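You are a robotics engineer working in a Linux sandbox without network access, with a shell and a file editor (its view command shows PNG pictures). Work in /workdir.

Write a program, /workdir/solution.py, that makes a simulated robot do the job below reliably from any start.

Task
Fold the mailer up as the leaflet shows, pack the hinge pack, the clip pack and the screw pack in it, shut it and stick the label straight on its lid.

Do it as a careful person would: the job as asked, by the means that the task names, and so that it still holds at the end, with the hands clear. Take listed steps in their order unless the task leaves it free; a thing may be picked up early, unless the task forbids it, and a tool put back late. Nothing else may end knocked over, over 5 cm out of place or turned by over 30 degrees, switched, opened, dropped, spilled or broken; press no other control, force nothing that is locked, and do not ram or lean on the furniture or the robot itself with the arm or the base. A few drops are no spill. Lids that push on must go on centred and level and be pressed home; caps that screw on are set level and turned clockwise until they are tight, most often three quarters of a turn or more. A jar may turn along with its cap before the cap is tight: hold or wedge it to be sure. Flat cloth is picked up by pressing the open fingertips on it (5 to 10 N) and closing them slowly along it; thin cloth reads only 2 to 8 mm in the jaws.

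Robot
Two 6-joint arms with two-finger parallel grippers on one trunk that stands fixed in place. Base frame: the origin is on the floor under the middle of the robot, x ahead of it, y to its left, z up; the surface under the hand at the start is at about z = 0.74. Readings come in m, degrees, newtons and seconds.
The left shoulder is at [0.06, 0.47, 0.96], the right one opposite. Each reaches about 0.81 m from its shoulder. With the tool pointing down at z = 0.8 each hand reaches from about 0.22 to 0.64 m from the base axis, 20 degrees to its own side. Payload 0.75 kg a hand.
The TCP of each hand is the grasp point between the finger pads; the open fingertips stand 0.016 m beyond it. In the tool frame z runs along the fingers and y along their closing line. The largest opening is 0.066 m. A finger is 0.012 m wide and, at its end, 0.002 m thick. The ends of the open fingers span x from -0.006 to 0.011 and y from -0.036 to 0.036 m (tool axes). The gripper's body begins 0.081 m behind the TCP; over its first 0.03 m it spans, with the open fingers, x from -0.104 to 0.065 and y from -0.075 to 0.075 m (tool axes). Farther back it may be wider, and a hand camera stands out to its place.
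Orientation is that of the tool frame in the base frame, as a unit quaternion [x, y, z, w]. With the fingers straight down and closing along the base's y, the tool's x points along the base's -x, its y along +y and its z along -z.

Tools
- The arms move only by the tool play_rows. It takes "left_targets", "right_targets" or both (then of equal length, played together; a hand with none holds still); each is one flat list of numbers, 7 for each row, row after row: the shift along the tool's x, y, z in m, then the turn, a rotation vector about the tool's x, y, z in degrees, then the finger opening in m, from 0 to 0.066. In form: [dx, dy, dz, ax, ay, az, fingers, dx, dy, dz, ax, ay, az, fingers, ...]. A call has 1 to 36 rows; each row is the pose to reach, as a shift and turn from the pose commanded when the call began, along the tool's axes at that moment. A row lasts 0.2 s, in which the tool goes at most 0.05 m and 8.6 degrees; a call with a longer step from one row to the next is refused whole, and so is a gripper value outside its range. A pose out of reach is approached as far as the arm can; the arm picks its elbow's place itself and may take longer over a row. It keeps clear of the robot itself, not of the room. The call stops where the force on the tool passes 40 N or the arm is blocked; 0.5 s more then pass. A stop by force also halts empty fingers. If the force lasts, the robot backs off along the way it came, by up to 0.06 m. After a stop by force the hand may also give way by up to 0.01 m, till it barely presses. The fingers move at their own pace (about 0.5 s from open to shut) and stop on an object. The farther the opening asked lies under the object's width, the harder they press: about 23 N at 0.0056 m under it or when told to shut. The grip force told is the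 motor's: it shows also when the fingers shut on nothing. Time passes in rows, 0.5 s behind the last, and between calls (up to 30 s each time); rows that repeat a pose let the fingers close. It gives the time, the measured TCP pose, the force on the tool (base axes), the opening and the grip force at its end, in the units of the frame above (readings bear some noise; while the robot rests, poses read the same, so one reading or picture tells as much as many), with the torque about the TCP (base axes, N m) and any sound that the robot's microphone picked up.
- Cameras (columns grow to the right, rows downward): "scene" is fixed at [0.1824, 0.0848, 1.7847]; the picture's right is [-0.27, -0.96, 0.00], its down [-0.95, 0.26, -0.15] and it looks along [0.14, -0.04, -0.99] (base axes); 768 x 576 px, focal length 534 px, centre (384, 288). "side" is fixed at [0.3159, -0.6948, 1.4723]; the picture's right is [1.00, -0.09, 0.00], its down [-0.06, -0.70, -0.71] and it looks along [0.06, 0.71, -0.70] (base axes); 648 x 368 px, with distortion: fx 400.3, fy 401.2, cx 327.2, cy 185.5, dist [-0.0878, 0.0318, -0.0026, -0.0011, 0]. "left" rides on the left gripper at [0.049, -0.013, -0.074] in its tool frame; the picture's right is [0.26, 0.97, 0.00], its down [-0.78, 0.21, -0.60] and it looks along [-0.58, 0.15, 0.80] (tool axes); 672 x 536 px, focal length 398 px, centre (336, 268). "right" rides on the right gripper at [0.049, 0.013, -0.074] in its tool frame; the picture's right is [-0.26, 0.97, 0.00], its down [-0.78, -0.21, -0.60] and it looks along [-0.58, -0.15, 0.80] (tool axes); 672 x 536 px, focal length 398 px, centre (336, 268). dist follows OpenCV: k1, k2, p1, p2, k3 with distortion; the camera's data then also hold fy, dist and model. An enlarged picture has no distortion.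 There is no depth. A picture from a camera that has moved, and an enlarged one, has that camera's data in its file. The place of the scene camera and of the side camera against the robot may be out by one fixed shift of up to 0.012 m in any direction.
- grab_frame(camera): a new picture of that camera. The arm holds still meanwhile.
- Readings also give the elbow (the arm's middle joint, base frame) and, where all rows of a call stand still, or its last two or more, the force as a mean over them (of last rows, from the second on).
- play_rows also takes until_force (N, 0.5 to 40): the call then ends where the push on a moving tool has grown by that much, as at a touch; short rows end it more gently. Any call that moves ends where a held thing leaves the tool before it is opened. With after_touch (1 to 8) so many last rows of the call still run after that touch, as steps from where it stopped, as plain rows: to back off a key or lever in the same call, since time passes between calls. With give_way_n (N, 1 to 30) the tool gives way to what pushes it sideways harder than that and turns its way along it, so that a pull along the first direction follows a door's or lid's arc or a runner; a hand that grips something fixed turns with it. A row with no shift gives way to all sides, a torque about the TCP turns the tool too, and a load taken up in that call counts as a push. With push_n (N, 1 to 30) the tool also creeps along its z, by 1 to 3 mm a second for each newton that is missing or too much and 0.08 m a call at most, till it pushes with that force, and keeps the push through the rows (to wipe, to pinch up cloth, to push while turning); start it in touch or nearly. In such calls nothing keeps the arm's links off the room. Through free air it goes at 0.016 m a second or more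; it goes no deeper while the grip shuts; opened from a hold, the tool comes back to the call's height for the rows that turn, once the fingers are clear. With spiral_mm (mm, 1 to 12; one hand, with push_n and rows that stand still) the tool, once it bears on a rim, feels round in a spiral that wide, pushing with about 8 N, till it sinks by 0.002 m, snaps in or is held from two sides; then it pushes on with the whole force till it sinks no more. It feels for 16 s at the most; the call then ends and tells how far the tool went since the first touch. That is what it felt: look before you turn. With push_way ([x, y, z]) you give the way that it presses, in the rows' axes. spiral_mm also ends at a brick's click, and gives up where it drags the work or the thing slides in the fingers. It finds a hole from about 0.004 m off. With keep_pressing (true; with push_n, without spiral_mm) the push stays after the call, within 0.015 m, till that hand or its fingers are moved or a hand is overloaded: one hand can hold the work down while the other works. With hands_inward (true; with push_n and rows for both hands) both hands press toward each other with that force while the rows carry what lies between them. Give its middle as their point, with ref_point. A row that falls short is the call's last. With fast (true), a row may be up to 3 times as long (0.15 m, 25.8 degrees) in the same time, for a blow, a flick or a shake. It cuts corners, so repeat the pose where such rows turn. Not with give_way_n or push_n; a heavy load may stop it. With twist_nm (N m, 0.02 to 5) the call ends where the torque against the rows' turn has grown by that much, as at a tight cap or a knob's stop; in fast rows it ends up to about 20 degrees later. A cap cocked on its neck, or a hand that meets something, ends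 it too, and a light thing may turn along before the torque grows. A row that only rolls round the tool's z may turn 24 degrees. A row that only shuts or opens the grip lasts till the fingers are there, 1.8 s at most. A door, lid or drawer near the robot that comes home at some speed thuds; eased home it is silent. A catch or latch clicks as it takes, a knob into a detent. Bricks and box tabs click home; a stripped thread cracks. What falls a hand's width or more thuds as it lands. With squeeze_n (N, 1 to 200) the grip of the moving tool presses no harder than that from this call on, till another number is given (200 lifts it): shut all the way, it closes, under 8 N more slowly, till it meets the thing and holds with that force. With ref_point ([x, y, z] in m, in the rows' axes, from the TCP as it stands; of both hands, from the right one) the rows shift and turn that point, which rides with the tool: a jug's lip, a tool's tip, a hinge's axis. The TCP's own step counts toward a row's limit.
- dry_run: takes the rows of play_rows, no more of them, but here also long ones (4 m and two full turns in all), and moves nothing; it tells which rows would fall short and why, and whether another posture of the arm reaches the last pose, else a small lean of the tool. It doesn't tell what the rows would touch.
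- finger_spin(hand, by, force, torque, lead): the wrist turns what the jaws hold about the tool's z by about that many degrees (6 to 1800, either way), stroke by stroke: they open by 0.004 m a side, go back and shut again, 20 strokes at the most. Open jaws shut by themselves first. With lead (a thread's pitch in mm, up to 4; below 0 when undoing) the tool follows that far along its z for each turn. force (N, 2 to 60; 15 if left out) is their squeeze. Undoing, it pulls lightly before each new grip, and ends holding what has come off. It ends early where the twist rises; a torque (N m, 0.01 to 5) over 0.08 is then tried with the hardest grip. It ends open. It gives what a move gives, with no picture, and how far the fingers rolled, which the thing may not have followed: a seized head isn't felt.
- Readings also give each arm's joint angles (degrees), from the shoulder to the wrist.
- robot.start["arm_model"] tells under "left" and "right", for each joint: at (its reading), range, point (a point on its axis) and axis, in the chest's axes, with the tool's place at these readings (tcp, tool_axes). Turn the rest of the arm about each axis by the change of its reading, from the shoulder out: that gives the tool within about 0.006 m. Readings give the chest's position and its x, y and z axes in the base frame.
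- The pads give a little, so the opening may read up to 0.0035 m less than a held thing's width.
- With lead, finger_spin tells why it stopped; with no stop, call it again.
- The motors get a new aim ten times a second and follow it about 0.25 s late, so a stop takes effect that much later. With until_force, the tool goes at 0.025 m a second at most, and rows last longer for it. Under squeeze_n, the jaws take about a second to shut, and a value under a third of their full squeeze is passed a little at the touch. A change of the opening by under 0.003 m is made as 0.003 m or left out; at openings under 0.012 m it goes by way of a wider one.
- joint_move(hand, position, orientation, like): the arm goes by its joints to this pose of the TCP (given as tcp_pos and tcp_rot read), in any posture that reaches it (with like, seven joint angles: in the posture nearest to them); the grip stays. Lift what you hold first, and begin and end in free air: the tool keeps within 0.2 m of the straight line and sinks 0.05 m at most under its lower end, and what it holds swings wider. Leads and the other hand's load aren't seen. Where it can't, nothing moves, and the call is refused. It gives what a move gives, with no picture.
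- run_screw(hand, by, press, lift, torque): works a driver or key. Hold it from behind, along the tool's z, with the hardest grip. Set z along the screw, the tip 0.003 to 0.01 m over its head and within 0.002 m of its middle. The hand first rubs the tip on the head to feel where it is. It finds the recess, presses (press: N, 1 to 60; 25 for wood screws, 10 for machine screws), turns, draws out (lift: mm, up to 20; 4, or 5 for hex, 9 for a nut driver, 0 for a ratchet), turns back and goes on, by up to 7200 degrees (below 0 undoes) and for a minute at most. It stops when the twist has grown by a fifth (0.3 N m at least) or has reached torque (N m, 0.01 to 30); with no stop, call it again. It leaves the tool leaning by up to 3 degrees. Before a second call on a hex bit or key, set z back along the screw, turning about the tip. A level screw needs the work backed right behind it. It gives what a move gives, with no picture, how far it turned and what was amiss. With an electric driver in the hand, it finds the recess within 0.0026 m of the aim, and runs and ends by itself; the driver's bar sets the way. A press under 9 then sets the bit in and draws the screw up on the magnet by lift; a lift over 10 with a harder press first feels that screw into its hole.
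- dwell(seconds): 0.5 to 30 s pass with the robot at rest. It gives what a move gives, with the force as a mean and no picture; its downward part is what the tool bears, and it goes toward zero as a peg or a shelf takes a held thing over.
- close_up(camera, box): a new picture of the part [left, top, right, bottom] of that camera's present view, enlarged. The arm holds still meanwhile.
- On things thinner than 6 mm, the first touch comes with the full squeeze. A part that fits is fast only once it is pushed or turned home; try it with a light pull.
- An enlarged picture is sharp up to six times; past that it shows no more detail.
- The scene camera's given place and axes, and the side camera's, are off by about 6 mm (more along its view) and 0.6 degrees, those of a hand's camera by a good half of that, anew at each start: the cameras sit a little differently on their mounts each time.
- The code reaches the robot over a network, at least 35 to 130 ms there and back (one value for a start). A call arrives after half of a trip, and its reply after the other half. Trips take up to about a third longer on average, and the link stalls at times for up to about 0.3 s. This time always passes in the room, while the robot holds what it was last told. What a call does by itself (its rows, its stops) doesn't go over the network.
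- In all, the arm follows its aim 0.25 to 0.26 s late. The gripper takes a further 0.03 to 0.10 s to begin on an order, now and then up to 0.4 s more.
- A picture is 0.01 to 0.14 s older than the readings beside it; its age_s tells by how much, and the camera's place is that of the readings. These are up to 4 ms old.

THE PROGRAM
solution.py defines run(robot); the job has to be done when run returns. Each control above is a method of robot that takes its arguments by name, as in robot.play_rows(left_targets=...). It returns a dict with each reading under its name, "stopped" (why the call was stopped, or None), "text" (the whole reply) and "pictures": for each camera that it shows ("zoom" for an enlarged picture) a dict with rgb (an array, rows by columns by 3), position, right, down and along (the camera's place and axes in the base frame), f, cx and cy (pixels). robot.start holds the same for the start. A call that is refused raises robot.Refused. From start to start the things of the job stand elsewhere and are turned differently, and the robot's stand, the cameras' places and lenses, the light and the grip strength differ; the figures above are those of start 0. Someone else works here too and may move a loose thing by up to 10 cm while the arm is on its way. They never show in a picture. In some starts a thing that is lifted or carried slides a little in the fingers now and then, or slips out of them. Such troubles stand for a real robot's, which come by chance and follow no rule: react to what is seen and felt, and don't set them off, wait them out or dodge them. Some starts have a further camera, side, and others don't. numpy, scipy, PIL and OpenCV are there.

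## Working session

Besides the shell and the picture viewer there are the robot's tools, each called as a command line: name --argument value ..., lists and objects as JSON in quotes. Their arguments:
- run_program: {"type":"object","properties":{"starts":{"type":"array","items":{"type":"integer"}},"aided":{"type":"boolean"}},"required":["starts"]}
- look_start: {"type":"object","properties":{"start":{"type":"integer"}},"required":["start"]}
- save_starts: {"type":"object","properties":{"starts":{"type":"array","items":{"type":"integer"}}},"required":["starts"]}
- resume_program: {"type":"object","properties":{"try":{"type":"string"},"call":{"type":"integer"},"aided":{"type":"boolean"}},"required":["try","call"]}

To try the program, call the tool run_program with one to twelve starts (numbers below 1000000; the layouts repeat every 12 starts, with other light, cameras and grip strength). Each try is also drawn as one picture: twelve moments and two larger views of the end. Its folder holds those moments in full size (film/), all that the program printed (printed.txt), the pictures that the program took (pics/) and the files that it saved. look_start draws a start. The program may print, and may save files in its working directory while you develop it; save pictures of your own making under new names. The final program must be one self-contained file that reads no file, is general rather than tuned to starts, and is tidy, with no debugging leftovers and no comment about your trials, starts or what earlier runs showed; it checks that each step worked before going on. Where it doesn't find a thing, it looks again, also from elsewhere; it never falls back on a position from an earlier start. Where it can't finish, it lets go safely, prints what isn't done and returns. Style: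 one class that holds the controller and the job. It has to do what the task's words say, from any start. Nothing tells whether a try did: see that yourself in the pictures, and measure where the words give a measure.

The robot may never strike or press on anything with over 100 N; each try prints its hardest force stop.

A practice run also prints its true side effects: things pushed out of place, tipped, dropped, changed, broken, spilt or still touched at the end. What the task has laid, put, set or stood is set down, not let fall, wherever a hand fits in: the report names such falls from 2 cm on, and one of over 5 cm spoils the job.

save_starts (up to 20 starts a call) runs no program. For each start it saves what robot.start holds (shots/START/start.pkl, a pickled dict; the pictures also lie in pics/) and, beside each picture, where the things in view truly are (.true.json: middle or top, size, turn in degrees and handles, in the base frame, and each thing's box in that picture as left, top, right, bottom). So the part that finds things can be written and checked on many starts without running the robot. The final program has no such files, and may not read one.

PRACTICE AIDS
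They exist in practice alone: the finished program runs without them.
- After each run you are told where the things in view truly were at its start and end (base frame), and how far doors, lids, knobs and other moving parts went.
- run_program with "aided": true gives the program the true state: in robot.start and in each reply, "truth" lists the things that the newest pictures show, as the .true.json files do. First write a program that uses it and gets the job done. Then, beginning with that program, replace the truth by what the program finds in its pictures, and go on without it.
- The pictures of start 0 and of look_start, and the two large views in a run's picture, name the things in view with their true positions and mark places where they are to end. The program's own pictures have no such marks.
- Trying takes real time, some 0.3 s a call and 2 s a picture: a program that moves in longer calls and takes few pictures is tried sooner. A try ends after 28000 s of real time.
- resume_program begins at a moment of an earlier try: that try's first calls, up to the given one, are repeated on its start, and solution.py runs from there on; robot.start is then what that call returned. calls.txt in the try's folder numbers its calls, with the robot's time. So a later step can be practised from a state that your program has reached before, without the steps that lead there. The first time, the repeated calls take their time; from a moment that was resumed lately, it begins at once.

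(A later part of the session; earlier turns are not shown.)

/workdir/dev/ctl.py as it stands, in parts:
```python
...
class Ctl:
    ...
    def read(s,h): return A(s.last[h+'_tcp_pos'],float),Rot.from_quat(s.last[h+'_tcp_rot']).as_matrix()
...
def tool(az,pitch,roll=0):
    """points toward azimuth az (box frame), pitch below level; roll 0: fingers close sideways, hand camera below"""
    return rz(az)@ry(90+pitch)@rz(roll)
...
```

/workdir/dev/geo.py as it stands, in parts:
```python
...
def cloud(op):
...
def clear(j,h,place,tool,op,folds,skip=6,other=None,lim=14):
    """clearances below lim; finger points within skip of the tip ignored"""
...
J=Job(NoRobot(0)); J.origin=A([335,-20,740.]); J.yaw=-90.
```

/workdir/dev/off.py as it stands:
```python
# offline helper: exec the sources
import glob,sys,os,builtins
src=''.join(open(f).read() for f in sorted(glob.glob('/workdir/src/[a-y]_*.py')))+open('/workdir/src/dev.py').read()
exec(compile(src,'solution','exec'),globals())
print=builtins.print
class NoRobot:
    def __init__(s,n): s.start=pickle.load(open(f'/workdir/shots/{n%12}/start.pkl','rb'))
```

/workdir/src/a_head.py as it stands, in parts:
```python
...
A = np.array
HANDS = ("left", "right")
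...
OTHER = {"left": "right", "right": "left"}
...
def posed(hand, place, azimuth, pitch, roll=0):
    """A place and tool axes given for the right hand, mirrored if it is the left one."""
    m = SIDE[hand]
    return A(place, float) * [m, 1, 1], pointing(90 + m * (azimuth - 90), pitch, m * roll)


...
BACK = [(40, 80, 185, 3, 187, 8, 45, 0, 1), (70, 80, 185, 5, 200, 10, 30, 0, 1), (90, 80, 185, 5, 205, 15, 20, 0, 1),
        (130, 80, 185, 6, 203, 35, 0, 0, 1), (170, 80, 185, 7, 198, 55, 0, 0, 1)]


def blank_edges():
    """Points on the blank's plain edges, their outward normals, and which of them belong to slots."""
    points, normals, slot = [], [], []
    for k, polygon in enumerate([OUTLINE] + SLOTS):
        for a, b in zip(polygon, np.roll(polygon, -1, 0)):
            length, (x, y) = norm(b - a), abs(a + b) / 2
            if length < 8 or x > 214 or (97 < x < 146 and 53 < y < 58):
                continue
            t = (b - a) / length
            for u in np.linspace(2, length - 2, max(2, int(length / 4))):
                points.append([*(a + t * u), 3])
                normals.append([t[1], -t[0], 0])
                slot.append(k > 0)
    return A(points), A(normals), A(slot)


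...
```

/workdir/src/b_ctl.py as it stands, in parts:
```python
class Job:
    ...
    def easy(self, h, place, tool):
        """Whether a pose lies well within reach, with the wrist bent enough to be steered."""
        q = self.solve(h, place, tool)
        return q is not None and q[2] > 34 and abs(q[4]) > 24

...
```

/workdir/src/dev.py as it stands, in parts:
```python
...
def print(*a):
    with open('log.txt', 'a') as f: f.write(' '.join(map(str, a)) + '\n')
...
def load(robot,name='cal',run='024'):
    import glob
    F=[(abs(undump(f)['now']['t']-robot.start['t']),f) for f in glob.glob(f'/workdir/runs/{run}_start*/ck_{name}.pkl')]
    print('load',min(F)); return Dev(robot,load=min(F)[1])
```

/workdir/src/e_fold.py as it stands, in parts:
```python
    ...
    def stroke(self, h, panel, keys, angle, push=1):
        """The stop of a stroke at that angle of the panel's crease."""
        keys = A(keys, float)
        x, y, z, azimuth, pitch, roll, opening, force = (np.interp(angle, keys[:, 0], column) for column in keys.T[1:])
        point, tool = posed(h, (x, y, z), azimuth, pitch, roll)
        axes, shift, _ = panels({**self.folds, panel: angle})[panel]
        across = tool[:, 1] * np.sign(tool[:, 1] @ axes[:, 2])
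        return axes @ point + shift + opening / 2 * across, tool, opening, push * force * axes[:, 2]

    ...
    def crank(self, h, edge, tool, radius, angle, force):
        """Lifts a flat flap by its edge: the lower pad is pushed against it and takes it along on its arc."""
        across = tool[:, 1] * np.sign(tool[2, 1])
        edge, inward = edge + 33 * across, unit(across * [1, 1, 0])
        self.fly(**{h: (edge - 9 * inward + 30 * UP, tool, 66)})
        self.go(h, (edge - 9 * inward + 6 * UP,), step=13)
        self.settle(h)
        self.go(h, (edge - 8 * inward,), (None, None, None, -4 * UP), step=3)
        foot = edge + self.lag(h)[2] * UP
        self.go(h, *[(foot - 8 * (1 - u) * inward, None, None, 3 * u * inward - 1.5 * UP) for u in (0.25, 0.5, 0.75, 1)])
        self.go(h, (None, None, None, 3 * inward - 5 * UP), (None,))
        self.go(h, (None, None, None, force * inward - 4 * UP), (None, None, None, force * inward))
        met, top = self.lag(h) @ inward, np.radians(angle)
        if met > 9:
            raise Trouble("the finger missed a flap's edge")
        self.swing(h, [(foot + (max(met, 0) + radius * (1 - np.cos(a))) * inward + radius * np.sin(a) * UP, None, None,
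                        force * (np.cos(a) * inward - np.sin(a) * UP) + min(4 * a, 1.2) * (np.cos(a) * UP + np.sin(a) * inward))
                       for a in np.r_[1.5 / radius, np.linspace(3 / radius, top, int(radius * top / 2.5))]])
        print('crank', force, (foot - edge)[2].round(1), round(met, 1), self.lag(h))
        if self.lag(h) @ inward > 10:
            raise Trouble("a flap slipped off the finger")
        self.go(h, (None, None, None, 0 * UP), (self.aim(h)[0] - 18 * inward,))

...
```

```bash
cd /workdir && cat dev/geo.py dev/vfit.py; ls runs | tail -20; ls runs/043_start4
```

```text
exec(open('/workdir/dev/off.py').read())
HAND_HULL=HAND
from functools import lru_cache
def boxpts(x,y,z,d=7):
    g=[np.linspace(a,b,max(2,int(abs(b-a)/d)+1)) for a,b in (x,y,z)]
    P=np.stack(np.meshgrid(*g,indexing='ij'),-1); m=np.ones(P.shape[:3],bool); m[1:-1,1:-1,1:-1]=False
    return P[m]
BODY={'rail':boxpts((-35,20),(-76,76),(-97,-125)),'cam':boxpts((30,64),(-24,24),(-82,-112)),'d405':np.vstack([boxpts((-104,-60),(-22,22),(-97,-150)),boxpts((-115,-30),(-22,22),(-125,-160))]),
      'body':boxpts((-38,38),(-32,32),(-125,-250),10)}
@lru_cache(None)
def cloud(op):
    c=Job.finger_points(op,np.r_[0,1.5,3:90:3]); c[...,1]=c[...,1].clip(-op/2-36,op/2+36); c[...,0]=c[...,0].clip(-32,20)
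    P=[];L=[]
    for k,nm in ((0,'f-'),(1,'f+')):
        for u in (0,.25,.5,.75,1):
            for v in (0,.25,.5,.75,1):
                if u in (0,1) or v in (0,1):
                    p=(c[:,k,0,0]*(1-u)+c[:,k,1,0]*u)*(1-v)+(c[:,k,0,1]*(1-u)+c[:,k,1,1]*u)*v
                    P.append(p); L+=[f'{nm}{-z:.0f}' for z in p[:,2]]
    for n,p in BODY.items(): P.append(p); L+=[n]*len(p)
    return np.vstack(P),A(L)
def polydist(p,poly):
    a=poly; b=np.roll(poly,-1,0); d=b-a; ok=norm(d)>1e-6; a,d,b=a[ok],d[ok],b[ok]
    r=p[:,None]-a; t=((r*d).sum(-1)/(d*d).sum(-1)).clip(0,1); dist=norm(r-t[...,None]*d).min(1)
    cross=((a[:,1]>p[:,None,1])!=(b[:,1]>p[:,None,1]))&(p[:,None,0]<a[:,0]+d[:,0]*(p[:,None,1]-a[:,1])/(d[:,1]+1e-12))
    return np.where(cross.sum(1)%2==1,0,dist)
def nm(k): return k if isinstance(k,str) else k[0].replace(' ear','E')+'LR'[k[1]>0]
def clear(j,h,place,tool,op,folds,skip=6,other=None,lim=14):
    """clearances below lim; finger points within skip of the tip ignored"""
    P,L=cloud(round(op)); keep=-P[:,2]>=skip; L=L[keep]; P=P[keep]@tool.T+place; out={}
    def note(n,d):
        i=d.argmin()
        if d[i]<lim: out[n]=(round(float(d[i]),1),str(L[i]))
    for k,(ax,sh,poly) in panels(folds).items():
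        q=(P-sh)@ax; near=abs(q[:,2]-1.5)<lim+2
        if ax[2,2]>.9999 and abs(sh[2])<.01: continue
        d=np.full(len(P),99.)
        if near.any(): d[near]=np.hypot(polydist(q[near,:2],poly),q[near,2]-1.5)-1.5
        note(nm(k),d)
    note('table',P[:,2]+np.where(np.char.startswith(L,'f'),lim-1,-3))
    W=j.world(P)
    note('stand',np.hypot((W[:,0]-180).clip(0),(W[:,2]-833).clip(0)))
    note('leaflet',(615+(W[:,2]-740)*.45-W[:,0])*.9+(abs(W[:,1])-260).clip(0))
    note('feeder',np.hypot((W[:,1]+290).clip(0),(W[:,2]-818).clip(0)))
    if other is not None:
        Q=cloud(round(other[2]))[0]@other[1].T+other[0]; note('hand',cKDTree(Q).query(P)[0]-15)
    q=j.solve(h,A(place,float),tool)
    if q is None: out['REACH']=(-99,'')
    else:
        m=np.minimum(q-JOINT_MIN,JOINT_MAX-q); m[2]=q[2]-22; 
        if m.min()<8: out['joint']=(round(float(m.min()),1),int(m.argmin()))
        if abs(q[4])<15: out['sing']=(round(abs(q[4])),'')
    return out,q
def draw(j,hands,folds,eye=(300,-500,400),at=(0,20,50),f=900,size=(520,420)):
    eye=A(eye,float); z=A(at)-eye; z/=norm(z); x=np.cross(z,[0,1e-3,1]); x/=norm(x); R=np.c_[x,np.cross(z,x),z]
    pr=lambda P:(lambda q:(q[:,:2]/q[:,2:]*f+A(size)/2,q[:,2]))((P-eye)@R)
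    im=np.full((size[1],size[0],3),235,np.uint8); items=[]
    for k,(ax,sh,poly) in panels(folds).items():
        u,d=pr(np.c_[poly,np.full(len(poly),1.5)]@ax.T+sh); s=.6+.4*abs(ax[:,2]@[.3,-.5,.8])
        items.append((d.mean()+(1e3 if ax[2,2]>.999 else 0),u,(110*s,170*s,220*s)))
    for place,tool,op in hands:
        P,L=cloud(round(op)); G=A([l[:2] for l in L])
        for g in set(G):
            u,d=pr(P[G==g]@tool.T+place); items.append((d.mean(),cv2.convexHull(u.astype(np.float32))[:,0],(90,90,90) if g[0]=='f' else (170,150,150)))
    for d,u,c in sorted(items,key=lambda t:-t[0]):
        u=np.round(u).astype(np.int32); o=im.copy(); cv2.fillPoly(o,[u],c); im=cv2.addWeighted(o,.8,im,.2,0); cv2.polylines(im,[u],True,(0,0,0),1,cv2.LINE_AA)
    return im
def sheet(ims,cols=3,path='/workdir/tmp/a.png'):
    ims=ims+[ims[0]*0]*(-len(ims)%cols); cv2.imwrite(path,np.vstack([np.hstack(ims[i:i+cols]) for i in range(0,len(ims),cols)]))
J=Job(NoRobot(0)); J.origin=A([335,-20,740.]); J.yaw=-90.
# usage: vfit.py glob  -- refit gallery pictures
exec(open('/workdir/dev/geo.py').read())
import glob,time
def overlay(j,v,crop=True):
    st={**j.folds,'x':j.origin[0],'y':j.origin[1],'yaw':j.yaw}; im=j.sketch(v,st); o=v.rgb[:,:,::-1].copy()
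    e=cv2.morphologyEx((im>0).astype(np.uint8),cv2.MORPH_GRADIENT,np.ones((2,2),np.uint8))>0
    o[e]=(o[e]*.3+A([0,180,0])).astype(np.uint8); o[im==2]=(o[im==2]*.6+A([100,0,100])).astype(np.uint8); return o
if __name__=='__main__':
  ims=[]
  for f in [f for g in sys.argv[1:] for f in sorted(glob.glob('/workdir/runs/'+g))]:
    d=undump(f); J.origin,J.yaw,J.folds,J.table=d['origin'],d['yaw'],dict(d['folds']),d['table']; t=time.time()
    q=J.fit(d['view'],d.get('doubt',('back',)))
    m=d['T']['mailer']
    print(f[14:],f'{time.time()-t:.1f}s q={q:.3f}',(J.origin-1000*A(m['centre']))[:2].round(1),round(J.yaw-m['yaw'],1),' '.join(f"{nm(k)}={a:.0f}({d['true'].get(k,np.nan):.0f})" for k,a in J.folds.items() if abs(a)>.9 or abs(d['true'].get(k,0))>1.5))
    ims.append(cv2.resize(overlay(J,d['view']),(640,480),interpolation=cv2.INTER_AREA))
  sheet(ims[-4:],2)
024_start7
025_start0
026_start0
027_start0
028_start0
029_start0
030_start0
031_start0
032_start0
033_start0
034_start0
035_start0
036_start0
037_start0
038_start0
039_start0
040_start0
041_start4
042_start4
043_start4
calls.txt
ck_back.pkl
film
film.png
g01_flat.pkl
g02_lifted.pkl
g03_creased.pkl
g04_creased.pkl
log.txt
pics
printed.txt
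s01_flat.png
s02_lifted.png
s03_creased.png
s04_creased.png
solution.py
```

View /workdir/runs/043_start4/film.png

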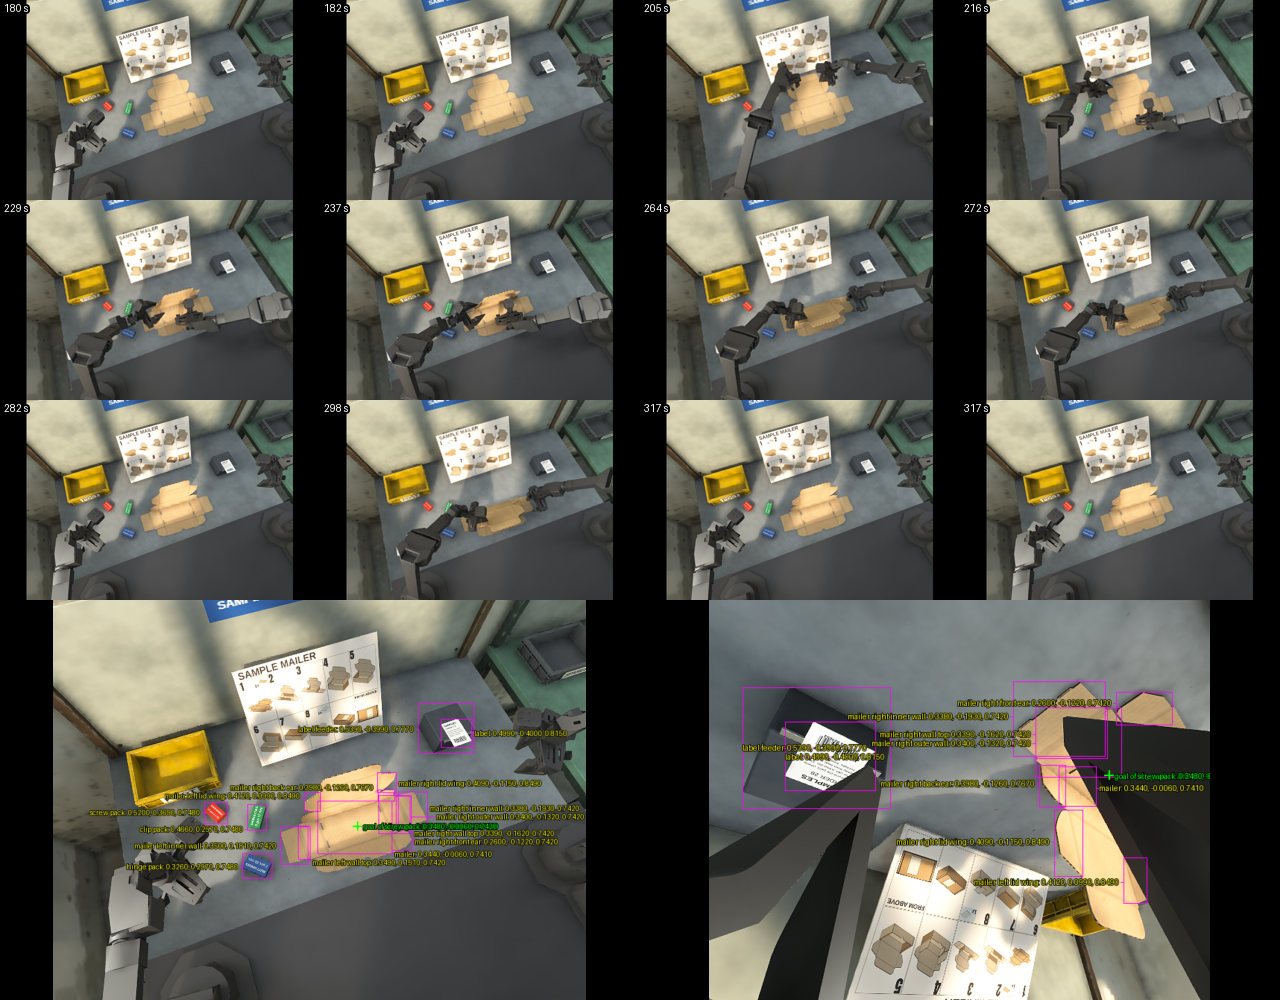

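```bash
cd /workdir && cat runs/043_start4/log.txt; cat runs/043_start4/printed.txt | head -60; ls shots/0 shots/0/pics; python3 - <<'E'
import json
d=json.load(open('/workdir/shots/0/pics/000_scene.true.json'))
for t in (d if isinstance(d,list) else d['things']): print(t)
E
```

```text
load (0.4000000000000057, '/workdir/runs/024_start4/ck_cal.pkl')
  ## flat box [-4.  2.  2.] 1 tilt 0  
crank 4.5 -0.5 2.0 [0.57 0.38 0.46]
held t=237.1 l p=[-98.    8.  131.6] err=[-1.3 -2.  -0.6] rot=[ 0.   0.4 -0.2] op=65.9
  ##  box [-5.  2.  1.] 1 tilt 0  bw=90 Llidwing=23 lid=7
  ## lifted box [-7.  3.  1.] 1 tilt 0  
held t=272.1 l p=[-80.8 -43.1  91.5] err=[-0.8 -1.2  0.6] rot=[ 0.4  0.2 -0.7] op=0.0
  ##  box [-7.  3.  2.] 1 tilt 0  Llidwing=13 lid=7 Rbe=-1 Rfe=1
  ## creased box [-7.  3.  1.] 1 tilt 0  Llidwing=13 Rbe=-1 Rfe=1
  more 2.9 0.6
held t=306.7 l p=[-81.1 -52.3  79.9] err=[-1.1 -0.5  0.9] rot=[ 0.7  0.5 -0.5] op=0.0
  ##  box [-7.  3.  2.] 1 tilt 0  Llidwing=13 lid=11 Rbe=-7 Rfe=1
  ## creased box [-7.  3.  1.] 1 tilt 0  Llidwing=13 Rbe=-1 Rfe=1
== checkpoint back call 231 t=316.9
shots/0:
pics
start.pkl

shots/0/pics:
000_left.json
000_left.png
000_left.true.json
000_right.json
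000_right.png
000_right.true.json
000_scene.json
000_scene.png
000_scene.true.json
000_side.json
000_side.png
000_side.true.json
{'name': 'mailer', 'centre': [0.317, 0.055, 0.741], 'size': [0.196, 0.108, 0.003], 'yaw': -78.0, 'tilt': 0, 'foot_top_z': [0.74, 0.743], 'box': [329, 252, 442, 345]}
{'name': 'hinge pack', 'centre': [0.272, 0.342, 0.748], 'size': [0.07, 0.042, 0.017], 'yaw': -142.0, 'tilt': 0, 'foot_top_z': [0.74, 0.757], 'box': [228, 339, 271, 378]}
{'name': 'mailer inside', 'top': [0.321, 0.055, 0.743], 'size': [0.152, 0.081], 'yaw': -78.0}
{'name': 'clip pack', 'centre': [0.572, 0.273, 0.748], 'size': [0.07, 0.036, 0.017], 'yaw': -105.0, 'tilt': 0, 'foot_top_z': [0.74, 0.757], 'box': [229, 196, 266, 216]}
{'name': 'screw pack', 'centre': [0.392, 0.307, 0.748], 'size': [0.055, 0.036, 0.017], 'yaw': 17.0, 'tilt': 0, 'foot_top_z': [0.74, 0.757], 'box': [237, 279, 268, 312]}
{'name': 'label', 'centre': [0.462, -0.352, 0.815], 'size': [0.06, 0.085, 0.0], 'yaw': -79.0, 'tilt': 0, 'foot_top_z': [0.814, 0.816], 'box': [544, 139, 593, 190]}
{'name': 'mailer right outer wall', 'centre': [0.343, -0.069, 0.741], 'moves': 'turns', 'axis': [-0.98, -0.21, 0.0], 'pivot': [0.338, -0.041, 0.741], 'now': -0.0, 'shut_open': [90.0, 0.0], 'box': [422, 249, 466, 298]}
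{'name': 'mailer right wall top', 'centre': [0.35, -0.099, 0.741], 'moves': 'turns', 'axis': [-0.98, -0.21, 0.0], 'pivot': [0.349, -0.095, 0.741], 'now': 0.0, 'shut_open': [90.0, 0.0], 'box': [446, 249, 468, 284]}
{'name': 'mailer left back ear', 'centre': [0.371, 0.187, 0.741], 'handles': [[0.363, 0.204, 0.741]], 'moves': 'turns', 'axis': [0.98, 0.21, 0.0], 'pivot': [0.378, 0.165, 0.741], 'now': 0.0, 'shut_open': [90.0, 0.0], 'box': [300, 272, 330, 305]}
{'name': 'mailer right back ear', 'centre': [0.42, -0.045, 0.741], 'handles': [[0.42, -0.063, 0.741]], 'moves': 'turns', 'axis': [-0.98, -0.21, 0.0], 'pivot': [0.417, -0.021, 0.741], 'now': 0.0, 'shut_open': [90.0, 0.0]}
{'name': 'mailer left lid wing', 'centre': [0.454, 0.193, 0.741], 'handles': [[0.461, 0.213, 0.741]], 'moves': 'turns', 'axis': [0.98, 0.21, 0.0], 'pivot': [0.455, 0.173, 0.741], 'now': 0.0, 'shut_open': [90.0, 0.0], 'box': [283, 227, 321, 270]}
{'name': 'mailer right inner wall', 'centre': [0.356, -0.128, 0.741], 'handles': [[0.36, -0.147, 0.741]], 'moves': 'turns', 'axis': [-0.98, -0.21, 0.0], 'pivot': [0.35, -0.102, 0.741], 'now': 0.0, 'shut_open': [90.0, 0.0], 'box': [450, 243, 490, 283]}
{'name': 'mailer right front ear', 'centre': [0.263, -0.078, 0.741], 'handles': [[0.271, -0.095, 0.741]], 'moves': 'turns', 'axis': [-0.98, -0.21, 0.0], 'pivot': [0.256, -0.055, 0.741], 'now': -0.0, 'shut_open': [90.0, 0.0], 'box': [441, 290, 471, 322]}
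{'name': 'mailer left inner wall', 'centre': [0.278, 0.238, 0.741], 'handles': [[0.274, 0.257, 0.741]], 'moves': 'turns', 'axis': [0.98, 0.21, 0.0], 'pivot': [0.284, 0.211, 0.741], 'now': 0.0, 'shut_open': [90.0, 0.0], 'box': [279, 312, 325, 369]}
{'name': 'mailer left wall top', 'centre': [0.284, 0.208, 0.741], 'moves': 'turns', 'axis': [0.98, 0.21, 0.0], 'pivot': [0.285, 0.205, 0.741], 'now': 0.0, 'shut_open': [90.0, 0.0], 'box': [302, 310, 328, 358]}
{'name': 'mailer left outer wall', 'centre': [0.291, 0.178, 0.741], 'moves': 'turns', 'axis': [0.98, 0.21, 0.0], 'pivot': [0.297, 0.151, 0.741], 'now': -0.0, 'shut_open': [90.0, 0.0], 'box': [304, 296, 354, 358]}
```

```bash
cd /workdir && python3 - <<'E'
import re
p='src/e_fold.py'; s=open(p).read()
s=s.replace("across = tool[:, 1] * np.sign(tool[:, 1] @ axes[:, 2])","across = tool[:, 1] * np.sign(tool[2, 1])")
open(p,'w').write(s)
p='src/a_head.py'; s=open(p).read()
s=s.replace('''

def blank_edges''','''
FRONT = [(20, -30, -97, -14.5, 90, 80, 90, 66, 2.3), (50, -30, -92, -7, 90, 80, 90, 66, 2.3),
         (75, -30, -91, 0, 90, 80, 90, 66, 2.8), (90, -30, -92, 0, 90, 76, 90, 66, 3.2),
         (160, -30, -94, 0, 90, 60, 90, 66, 3.2)]


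def blank_edges''').replace('(130, 80, 185, 6, 203, 35, 0, 0, 1), (170, 80, 185, 7, 198, 55, 0, 0, 1)]\n\nFRONT','(130, 80, 185, 6, 203, 35, 0, 0, 1), (170, 80, 185, 7, 198, 55, 0, 0, 1)]\nFRONT')
open(p,'w').write(s)
E
cat dev/off.py; cat > tmp/s1.py <<'E'
exec(open('/workdir/dev/geo.py').read())
J.folds={'back':82,('wing',-1):13}
for ox in (375,390):
  J.origin=A([ox,-15,740.])
  for h in HANDS:
    for roll in (90,-90):
      K=A(FRONT,float); K[:,6]=roll
      print(ox,h,roll)
      e,t=posed(h,(-30,-118,0),90,82,roll); c=(e+33*t[:,1]*np.sign(t[2,1]),t,66)
      o,q=clear(J,h,*c,J.folds,lim=25); print('  crank',o,None if q is None else q.round())
      for a in (22,50,75,110,150):
        s=J.stroke(h,'front',K,a); o,q=clear(J,h,*s[:3],{**J.folds,'front':a},lim=25); print('  ',a,o,None if q is None else q.round())
E
python3 tmp/s1.py
```

```text
# offline helper: exec the sources
import glob,sys,os,builtins
src=''.join(open(f).read() for f in sorted(glob.glob('/workdir/src/[a-y]_*.py')))+open('/workdir/src/dev.py').read()
exec(compile(src,'solution','exec'),globals())
print=builtins.print
class NoRobot:
    def __init__(s,n): s.start=pickle.load(open(f'/workdir/shots/{n%12}/start.pkl','rb'))
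375 left 90
  crank {'stand': (20.3, 'rail')} [ 69.  55.  61.  -8.  62. 163.]
   22 {'front': (-0.4, 'f+18')} [ 68.  55.  59. -10.  63. 162.]
   50 {'front': (-0.6, 'f+18')} [ 66.  54.  56. -10.  66. 160.]
   75 {'front': (0.0, 'f+6')} [ 64.  56.  51. -10.  69. 158.]
   110 {'front': (4.2, 'f+6')} [ 65.  55.  53. -19.  65. 162.]
   150 {'front': (6.0, 'f+6'), 'back': (21.3, 'f-6'), 'lid': (21.3, 'f-6'), 'joint': (5.4, 5)} [ 66.  56.  56. -30.  60. 170.]
375 left -90
  crank {'stand': (20.3, 'rail')} [ 69.  55.  59.  -8.  63. -17.]
   22 {'front': (-0.4, 'f-18')} [ 68.  56.  57. -10.  63. -18.]
   50 {'front': (-0.6, 'f-18')} [ 66.  55.  54. -10.  67. -20.]
   75 {'front': (0.0, 'f-6')} [ 65.  56.  49. -10.  70. -22.]
   110 {'front': (4.2, 'f-6')} [ 66.  55.  52. -18.  66. -18.]
   150 {'front': (6.0, 'f-6'), 'back': (21.3, 'f+6'), 'lid': (21.3, 'f+6')} [ 67.  56.  55. -29.  61. -11.]
375 right 90
  crank {'stand': (20.3, 'rail')} [ 68.  49.  72.  -9.  56. 162.]
   22 {'front': (-0.4, 'f-18')} [ 66.  49.  70. -11.  57. 162.]
   50 {'front': (-0.6, 'f-18')} [ 65.  48.  68. -10.  60. 160.]
   75 {'front': (0.0, 'f-6')} [ 63.  49.  64. -10.  63. 157.]
   110 {'front': (4.2, 'f-6')} [ 64.  48.  66. -19.  59. 163.]
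   150 {'front': (6.0, 'f-6'), 'back': (21.3, 'f+6'), 'lid': (21.3, 'f+6'), 'joint': (2.9, 5)} [ 65.  50.  68. -31.  54. 172.]
375 right -90
  crank {'stand': (20.3, 'rail')} [ 68.  49.  71.  -9.  57. -18.]
   22 {'front': (-0.4, 'f+18')} [ 67.  50.  69. -11.  57. -18.]
   50 {'front': (-0.6, 'f+18')} [ 65.  49.  67. -10.  61. -20.]
   75 {'front': (0.0, 'f+6')} [ 63.  50.  63. -10.  64. -23.]
   110 {'front': (4.2, 'f+6')} [ 64.  49.  65. -19.  60. -17.]
   150 {'front': (6.0, 'f+6'), 'back': (21.3, 'f-6'), 'lid': (21.3, 'f-6')} [ 65.  50.  67. -31.  55.  -8.]
390 left 90
  crank {} [ 67.  56.  58.  -8.  63. 161.]
   22 {'front': (-0.4, 'f+18')} [ 66.  57.  56. -10.  64. 160.]
   50 {'front': (-0.6, 'f+18')} [ 65.  56.  52. -10.  68. 158.]
   75 {'front': (0.0, 'f+6')} [ 63.  57.  47.  -9.  71. 156.]
   110 {'front': (4.2, 'f+6')} [ 64.  56.  50. -18.  67. 160.]
   150 {'front': (6.0, 'f+6'), 'back': (21.3, 'f-6'), 'lid': (21.3, 'f-6'), 'joint': (7.6, 5)} [ 65.  57.  53. -29.  61. 167.]
390 left -90
  crank {} [ 67.  56.  57.  -8.  64. -19.]
   22 {'front': (-0.4, 'f-18')} [ 66.  57.  54. -10.  65. -20.]
   50 {'front': (-0.6, 'f-18')} [ 65.  57.  51. -10.  68. -22.]
   75 {'front': (0.0, 'f-6')} [ 63.  58.  45.  -9.  72. -24.]
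   110 {'front': (4.2, 'f-6')} [ 64.  57.  48. -18.  67. -20.]
   150 {'front': (6.0, 'f-6'), 'back': (21.3, 'f+6'), 'lid': (21.3, 'f+6')} [ 65.  58.  52. -29.  61. -13.]
390 right 90
  crank {} [ 66.  50.  70.  -9.  57. 161.]
   22 {'front': (-0.4, 'f-18')} [ 65.  51.  68. -11.  58. 160.]
   50 {'front': (-0.6, 'f-18')} [ 64.  50.  65. -10.  61. 158.]
   75 {'front': (0.0, 'f-6')} [ 62.  50.  61. -10.  64. 156.]
   110 {'front': (4.2, 'f-6')} [ 63.  50.  63. -19.  60. 161.]
   150 {'front': (6.0, 'f-6'), 'back': (21.3, 'f+6'), 'lid': (21.3, 'f+6'), 'joint': (5.1, 5)} [ 64.  51.  66. -31.  55. 170.]
390 right -90
  crank {} [ 66.  51.  69.  -9.  58. -19.]
   22 {'front': (-0.4, 'f+18')} [ 65.  51.  67. -11.  58. -20.]
   50 {'front': (-0.6, 'f+18')} [ 64.  50.  64. -10.  62. -22.]
   75 {'front': (0.0, 'f+6')} [ 62.  51.  60. -10.  65. -24.]
   110 {'front': (4.2, 'f+6')} [ 63.  50.  62. -19.  61. -19.]
   150 {'front': (6.0, 'f+6'), 'back': (21.3, 'f-6'), 'lid': (21.3, 'f-6')} [ 64.  51.  64. -31.  55. -10.]
```

```bash
cd /workdir && cat > tmp/s2.py <<'E'
exec(open('/workdir/dev/geo.py').read())
import itertools
J.folds={'back':84,('wing',-1):13}
J.origin=A([380,-15,740.])
res=[]
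for h in HANDS:
  o=OTHER[h]
  for xc in (-40,0,40):
    K=A(FRONT,float); K[:,6]=-90; K[:,1]=xc
    S=[(a,J.stroke(h,'front',K,a)[:3]) for a in (22,75,110,150)]
    trees=[cKDTree(cloud(66)[0][::3]@s[1].T+s[0]) for a,s in S]
    for x,y,az,pitch,roll in itertools.product((30,50,70,90,110,130),(0,15,30),(120,140,160,180,200),(35,50,65,80),(0,180)):
        p,t=posed(o,(x,y,6),az,pitch,roll)
        if not J.easy(o,p,t): continue
        P=cloud(66)[0][::3]@t.T+p
        g=min(T.query(P)[0].min() for T in trees)
        if g<32: continue
        ok=True; m=99
        for a in (150,110,75):
            c,q=clear(J,o,p,t,66,{**J.folds,'front':a},skip=0,lim=20)
            m=min([m]+[v[0] for v in c.values()])
            if m<8: break
        if m>=8: res.append((x+xc,h,xc,x,y,az,pitch,roll,round(g),m))
res.sort()
for r in res[:40]: print(r)
E
time python3 tmp/s2.py
```

```text
real	0m15.834s
user	0m15.987s
sys	0m0.040s
```

```bash
cd /workdir && cat > tmp/s2.py <<'E'
exec(open('/workdir/dev/geo.py').read())
import itertools
J.folds={'back':84,('wing',-1):13}
J.origin=A([380,-15,740.])
res=[]
for h in HANDS:
  o=OTHER[h]
  for xc,rl in itertools.product((-40,0,40),(-90,90)):
    K=A(FRONT,float); K[:,6]=rl; K[:,1]=xc
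    S=[(a,J.stroke(h,'front',K,a)[:3]) for a in (22,75,110,150)]
    trees=[cKDTree(cloud(66)[0][::3]@s[1].T+s[0]) for a,s in S]
    if xc==0: print(h,rl,S[0][1][1][:,0].round(1))
    for x,y,az,pitch,roll in itertools.product((30,50,70,90,110,130),(0,15,30),(120,140,160,180,200),(35,50,65,80),(0,180)):
        p,t=posed(o,(x,y,6),az,pitch,roll)
        if not J.easy(o,p,t): continue
        P=cloud(66)[0][::3]@t.T+p
        g=min(T.query(P)[0].min() for T in trees)
        if g<32: continue
        m=[]
        for a in (150,110,75):
            c,q=clear(J,o,p,t,66,{**J.folds,'front':a},skip=0,lim=20)
            m.append(min([(99,)]+[(v[0],k,v[1]) for k,v in c.items()]))
        res.append((x+xc,h,xc,rl,x,y,az,pitch,roll,round(g),m))
res.sort(key=lambda r:-min(r[-1])[0]+.05*r[0])
for r in res[:14]: print(r)
print()
res.sort(key=lambda r:-min(min(r[-1][1:])[0],12)+.05*r[0])
for r in res[:14]: print(r)
E
time python3 tmp/s2.py
```

```text
left -90 [-1.  0. -0.]
left 90 [ 1. -0. -0.]
right -90 [ 1. -0. -0.]
right 90 [-1.  0. -0.]
(130, 'left', 0, -90, 130, 30, 200, 50, 0, 37, [(3.4, 'backER', 'f-0'), (3.4, 'backER', 'f-0'), (3.4, 'backER', 'f-0')])
(130, 'left', 0, 90, 130, 30, 200, 50, 0, 62, [(3.4, 'backER', 'f-0'), (3.4, 'backER', 'f-0'), (3.4, 'backER', 'f-0')])
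(90, 'right', -40, 90, 130, 30, 180, 50, 180, 41, [(0.9, 'wingL', 'cam'), (0.9, 'wingL', 'cam'), (0.9, 'wingL', 'cam')])
(70, 'left', -40, -90, 110, 30, 200, 50, 180, 32, [(-0.4, 'wingR', 'cam'), (-0.4, 'wingR', 'cam'), (-0.4, 'wingR', 'cam')])
(70, 'left', -40, 90, 110, 30, 200, 50, 180, 34, [(-0.4, 'wingR', 'cam'), (-0.4, 'wingR', 'cam'), (-0.4, 'wingR', 'cam')])
(70, 'right', -40, -90, 110, 30, 200, 50, 180, 32, [(-0.6, 'wingL', 'cam'), (-0.6, 'wingL', 'cam'), (-0.6, 'wingL', 'cam')])
(70, 'right', -40, 90, 110, 30, 200, 50, 180, 34, [(-0.6, 'wingL', 'cam'), (-0.6, 'wingL', 'cam'), (-0.6, 'wingL', 'cam')])
(90, 'left', -40, -90, 130, 30, 200, 50, 180, 34, [(0.0, 'feeder', 'd405'), (0.0, 'feeder', 'd405'), (0.0, 'feeder', 'd405')])
(90, 'left', -40, 90, 130, 30, 180, 50, 180, 41, [(0.0, 'feeder', 'd405'), (0.0, 'feeder', 'd405'), (0.0, 'feeder', 'd405')])
(90, 'left', -40, 90, 130, 30, 200, 50, 180, 49, [(0.0, 'feeder', 'd405'), (0.0, 'feeder', 'd405'), (0.0, 'feeder', 'd405')])
(130, 'left', 0, -90, 130, 30, 180, 50, 0, 34, [(2.0, 'frontER', 'f+15'), (6.2, 'backER', 'f-33'), (6.2, 'backER', 'f-33')])
(130, 'left', 0, 90, 130, 30, 180, 50, 0, 59, [(2.0, 'frontER', 'f+15'), (6.2, 'backER', 'f-33'), (6.2, 'backER', 'f-33')])
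(130, 'right', 0, -90, 130, 30, 180, 50, 0, 34, [(2.0, 'frontEL', 'f-15'), (4.4, 'wingL', 'd405'), (4.4, 'wingL', 'd405')])
(130, 'right', 0, 90, 130, 30, 180, 50, 0, 59, [(2.0, 'frontEL', 'f-15'), (4.4, 'wingL', 'd405'), (4.4, 'wingL', 'd405')])

(110, 'left', 0, 90, 110, 30, 180, 50, 0, 42, [(-1.1, 'frontER', 'f+30'), (6.1, 'backER', 'f-42'), (6.1, 'backER', 'f-42')])
(130, 'left', 0, -90, 130, 30, 180, 50, 0, 34, [(2.0, 'frontER', 'f+15'), (6.2, 'backER', 'f-33'), (6.2, 'backER', 'f-33')])
(130, 'left', 0, 90, 130, 30, 180, 50, 0, 59, [(2.0, 'frontER', 'f+15'), (6.2, 'backER', 'f-33'), (6.2, 'backER', 'f-33')])
(150, 'left', 40, -90, 110, 30, 180, 50, 0, 47, [(-1.1, 'frontER', 'f+30'), (6.1, 'backER', 'f-42'), (6.1, 'backER', 'f-42')])
(150, 'left', 40, 90, 110, 30, 180, 50, 0, 78, [(-1.1, 'frontER', 'f+30'), (6.1, 'backER', 'f-42'), (6.1, 'backER', 'f-42')])
(130, 'right', 0, -90, 130, 30, 180, 50, 0, 34, [(2.0, 'frontEL', 'f-15'), (4.4, 'wingL', 'd405'), (4.4, 'wingL', 'd405')])
(130, 'right', 0, 90, 130, 30, 180, 50, 0, 59, [(2.0, 'frontEL', 'f-15'), (4.4, 'wingL', 'd405'), (4.4, 'wingL', 'd405')])
(170, 'left', 40, -90, 130, 30, 180, 50, 0, 60, [(2.0, 'frontER', 'f+15'), (6.2, 'backER', 'f-33'), (6.2, 'backER', 'f-33')])
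(170, 'left', 40, 90, 130, 30, 180, 50, 0, 97, [(2.0, 'frontER', 'f+15'), (6.2, 'backER', 'f-33'), (6.2, 'backER', 'f-33')])
(110, 'right', 0, 90, 110, 30, 180, 50, 0, 42, [(-1.1, 'frontEL', 'f-30'), (3.2, 'wingL', 'd405'), (3.2, 'wingL', 'd405')])
(170, 'right', 40, -90, 130, 30, 180, 65, 0, 36, [(0.4, 'frontEL', 'f-18'), (5.8, 'wingL', 'd405'), (5.8, 'wingL', 'd405')])
(170, 'right', 40, 90, 130, 30, 180, 65, 0, 60, [(0.4, 'frontEL', 'f-18'), (5.8, 'wingL', 'd405'), (5.8, 'wingL', 'd405')])
(170, 'left', 40, -90, 130, 30, 180, 65, 0, 36, [(0.4, 'frontER', 'f+18'), (5.6, 'wingR', 'rail'), (5.6, 'wingR', 'rail')])
(170, 'left', 40, 90, 130, 30, 180, 65, 0, 63, [(0.4, 'frontER', 'f+18'), (5.6, 'wingR', 'rail'), (5.6, 'wingR', 'rail')])
real	0m40.162s
user	0m40.220s
sys	0m0.100s
```

```bash
cd /workdir && cat > tmp/s2.py <<'E'
exec(open('/workdir/dev/geo.py').read())
import itertools
J.folds={'back':84,('wing',-1):13}
J.origin=A([380,-15,740.])
res=[]
for h in HANDS:
  o=OTHER[h]
  for xc,rl in itertools.product((-40,-10,20),(90,)):
    K=A(FRONT,float); K[:,6]=rl; K[:,1]=xc
    S=[(a,J.stroke(h,'front',K,a)[:3]) for a in (22,75,110,150)]
    trees=[cKDTree(cloud(66)[0][::3]@s[1].T+s[0]) for a,s in S]
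    for x,y,az,pitch,roll in itertools.product((30,50,70,90,110),(15,25,35),(140,150,160,170,180),(35,45,55,65),(0,-45,45,90,-90,180)):
        p,t=posed(o,(x,y,3),az,pitch,roll)
        if not J.easy(o,p,t): continue
        P=cloud(0)[0][::3]@t.T+p
        g=min(T.query(P)[0].min() for T in trees)
        if g<30: continue
        m=[]
        for a in (150,110,75):
            c,q=clear(J,o,p,t,0,{**J.folds,'front':a},skip=0,lim=20)
            m.append(min([(99,)]+[(v[0],k,v[1]) for k,v in c.items()]))
            if m[-1][0]<0: break
        res.append((x+xc,h,xc,rl,x,y,az,pitch,roll,round(g),m))
res.sort(key=lambda r:-min(min(r[-1])[0],12)+.07*r[0])
for r in res[:20]: print(r)
E
time python3 tmp/s2.py
```

```text
(80, 'left', -10, 90, 90, 35, 170, 45, -90, 31, [(11.6, 'backER', 'f-51'), (11.6, 'backER', 'f-51'), (11.6, 'backER', 'f-51')])
(100, 'left', -10, 90, 110, 15, 180, 45, 90, 56, [(12.9, 'frontER', 'f+27'), (14.5, 'wingR', 'rail'), (14.5, 'wingR', 'rail')])
(100, 'left', -10, 90, 110, 15, 180, 55, 90, 37, [(12.7, 'frontER', 'f+27'), (13.3, 'wingR', 'rail'), (13.3, 'wingR', 'rail')])
(100, 'left', -10, 90, 110, 25, 160, 45, 90, 53, [(13.0, 'wingR', 'rail'), (13.0, 'wingR', 'rail'), (13.0, 'wingR', 'rail')])
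(100, 'left', -10, 90, 110, 25, 170, 45, 0, 37, [(12.7, 'table', 'cam'), (12.7, 'table', 'cam'), (12.7, 'table', 'cam')])
(100, 'left', -10, 90, 110, 25, 170, 45, -90, 49, [(14.8, 'table', 'rail'), (14.8, 'table', 'rail'), (14.8, 'table', 'rail')])
(100, 'left', -10, 90, 110, 25, 180, 45, -90, 54, [(14.8, 'table', 'rail'), (14.8, 'table', 'rail'), (14.8, 'table', 'rail')])
(100, 'left', -10, 90, 110, 35, 160, 45, -90, 43, [(12.7, 'backER', 'f-0'), (12.7, 'backER', 'f-0'), (12.7, 'backER', 'f-0')])
(100, 'right', -10, 90, 110, 25, 170, 45, -90, 49, [(13.5, 'wingL', 'rail'), (13.5, 'wingL', 'rail'), (13.5, 'wingL', 'rail')])
(100, 'left', -10, 90, 110, 35, 170, 45, -90, 50, [(11.7, 'backER', 'f-45'), (11.7, 'backER', 'f-45'), (11.7, 'backER', 'f-45')])
(80, 'left', -10, 90, 90, 15, 180, 45, 90, 38, [(10.2, 'frontER', 'f-39'), (12.7, 'wingR', 'rail'), (12.7, 'wingR', 'rail')])
(100, 'left', -10, 90, 110, 25, 180, 55, -90, 34, [(11.4, 'wingR', 'cam'), (11.4, 'wingR', 'cam'), (11.4, 'wingR', 'cam')])
(100, 'right', -10, 90, 110, 25, 170, 45, 0, 37, [(11.4, 'wingL', 'd405'), (11.4, 'wingL', 'd405'), (11.4, 'wingL', 'd405')])
(80, 'left', -10, 90, 90, 25, 180, 45, -90, 35, [(9.7, 'wingR', 'cam'), (9.7, 'wingR', 'cam'), (9.7, 'wingR', 'cam')])
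(110, 'left', 20, 90, 90, 35, 170, 45, -90, 60, [(11.6, 'backER', 'f-51'), (11.6, 'backER', 'f-51'), (11.6, 'backER', 'f-51')])
(100, 'left', -10, 90, 110, 15, 170, 45, 90, 54, [(10.5, 'frontER', 'f+30'), (14.8, 'table', 'rail'), (14.8, 'table', 'rail')])
(100, 'left', -10, 90, 110, 15, 170, 55, 90, 35, [(10.2, 'frontER', 'f+30'), (14.9, 'wingR', 'rail'), (14.9, 'wingR', 'rail')])
(80, 'left', -10, 90, 90, 25, 170, 45, 90, 39, [(8.6, 'wingR', 'rail'), (8.6, 'wingR', 'rail'), (8.6, 'wingR', 'rail')])
(100, 'left', -10, 90, 110, 15, 180, 45, 0, 38, [(10.0, 'frontER', 'f+30'), (12.7, 'table', 'cam'), (12.7, 'table', 'cam')])
(100, 'right', -10, 90, 110, 15, 180, 45, 0, 36, [(10.0, 'frontEL', 'f-30'), (12.7, 'table', 'cam'), (12.7, 'table', 'cam')])
real	0m30.516s
user	0m30.637s
sys	0m0.068s
```

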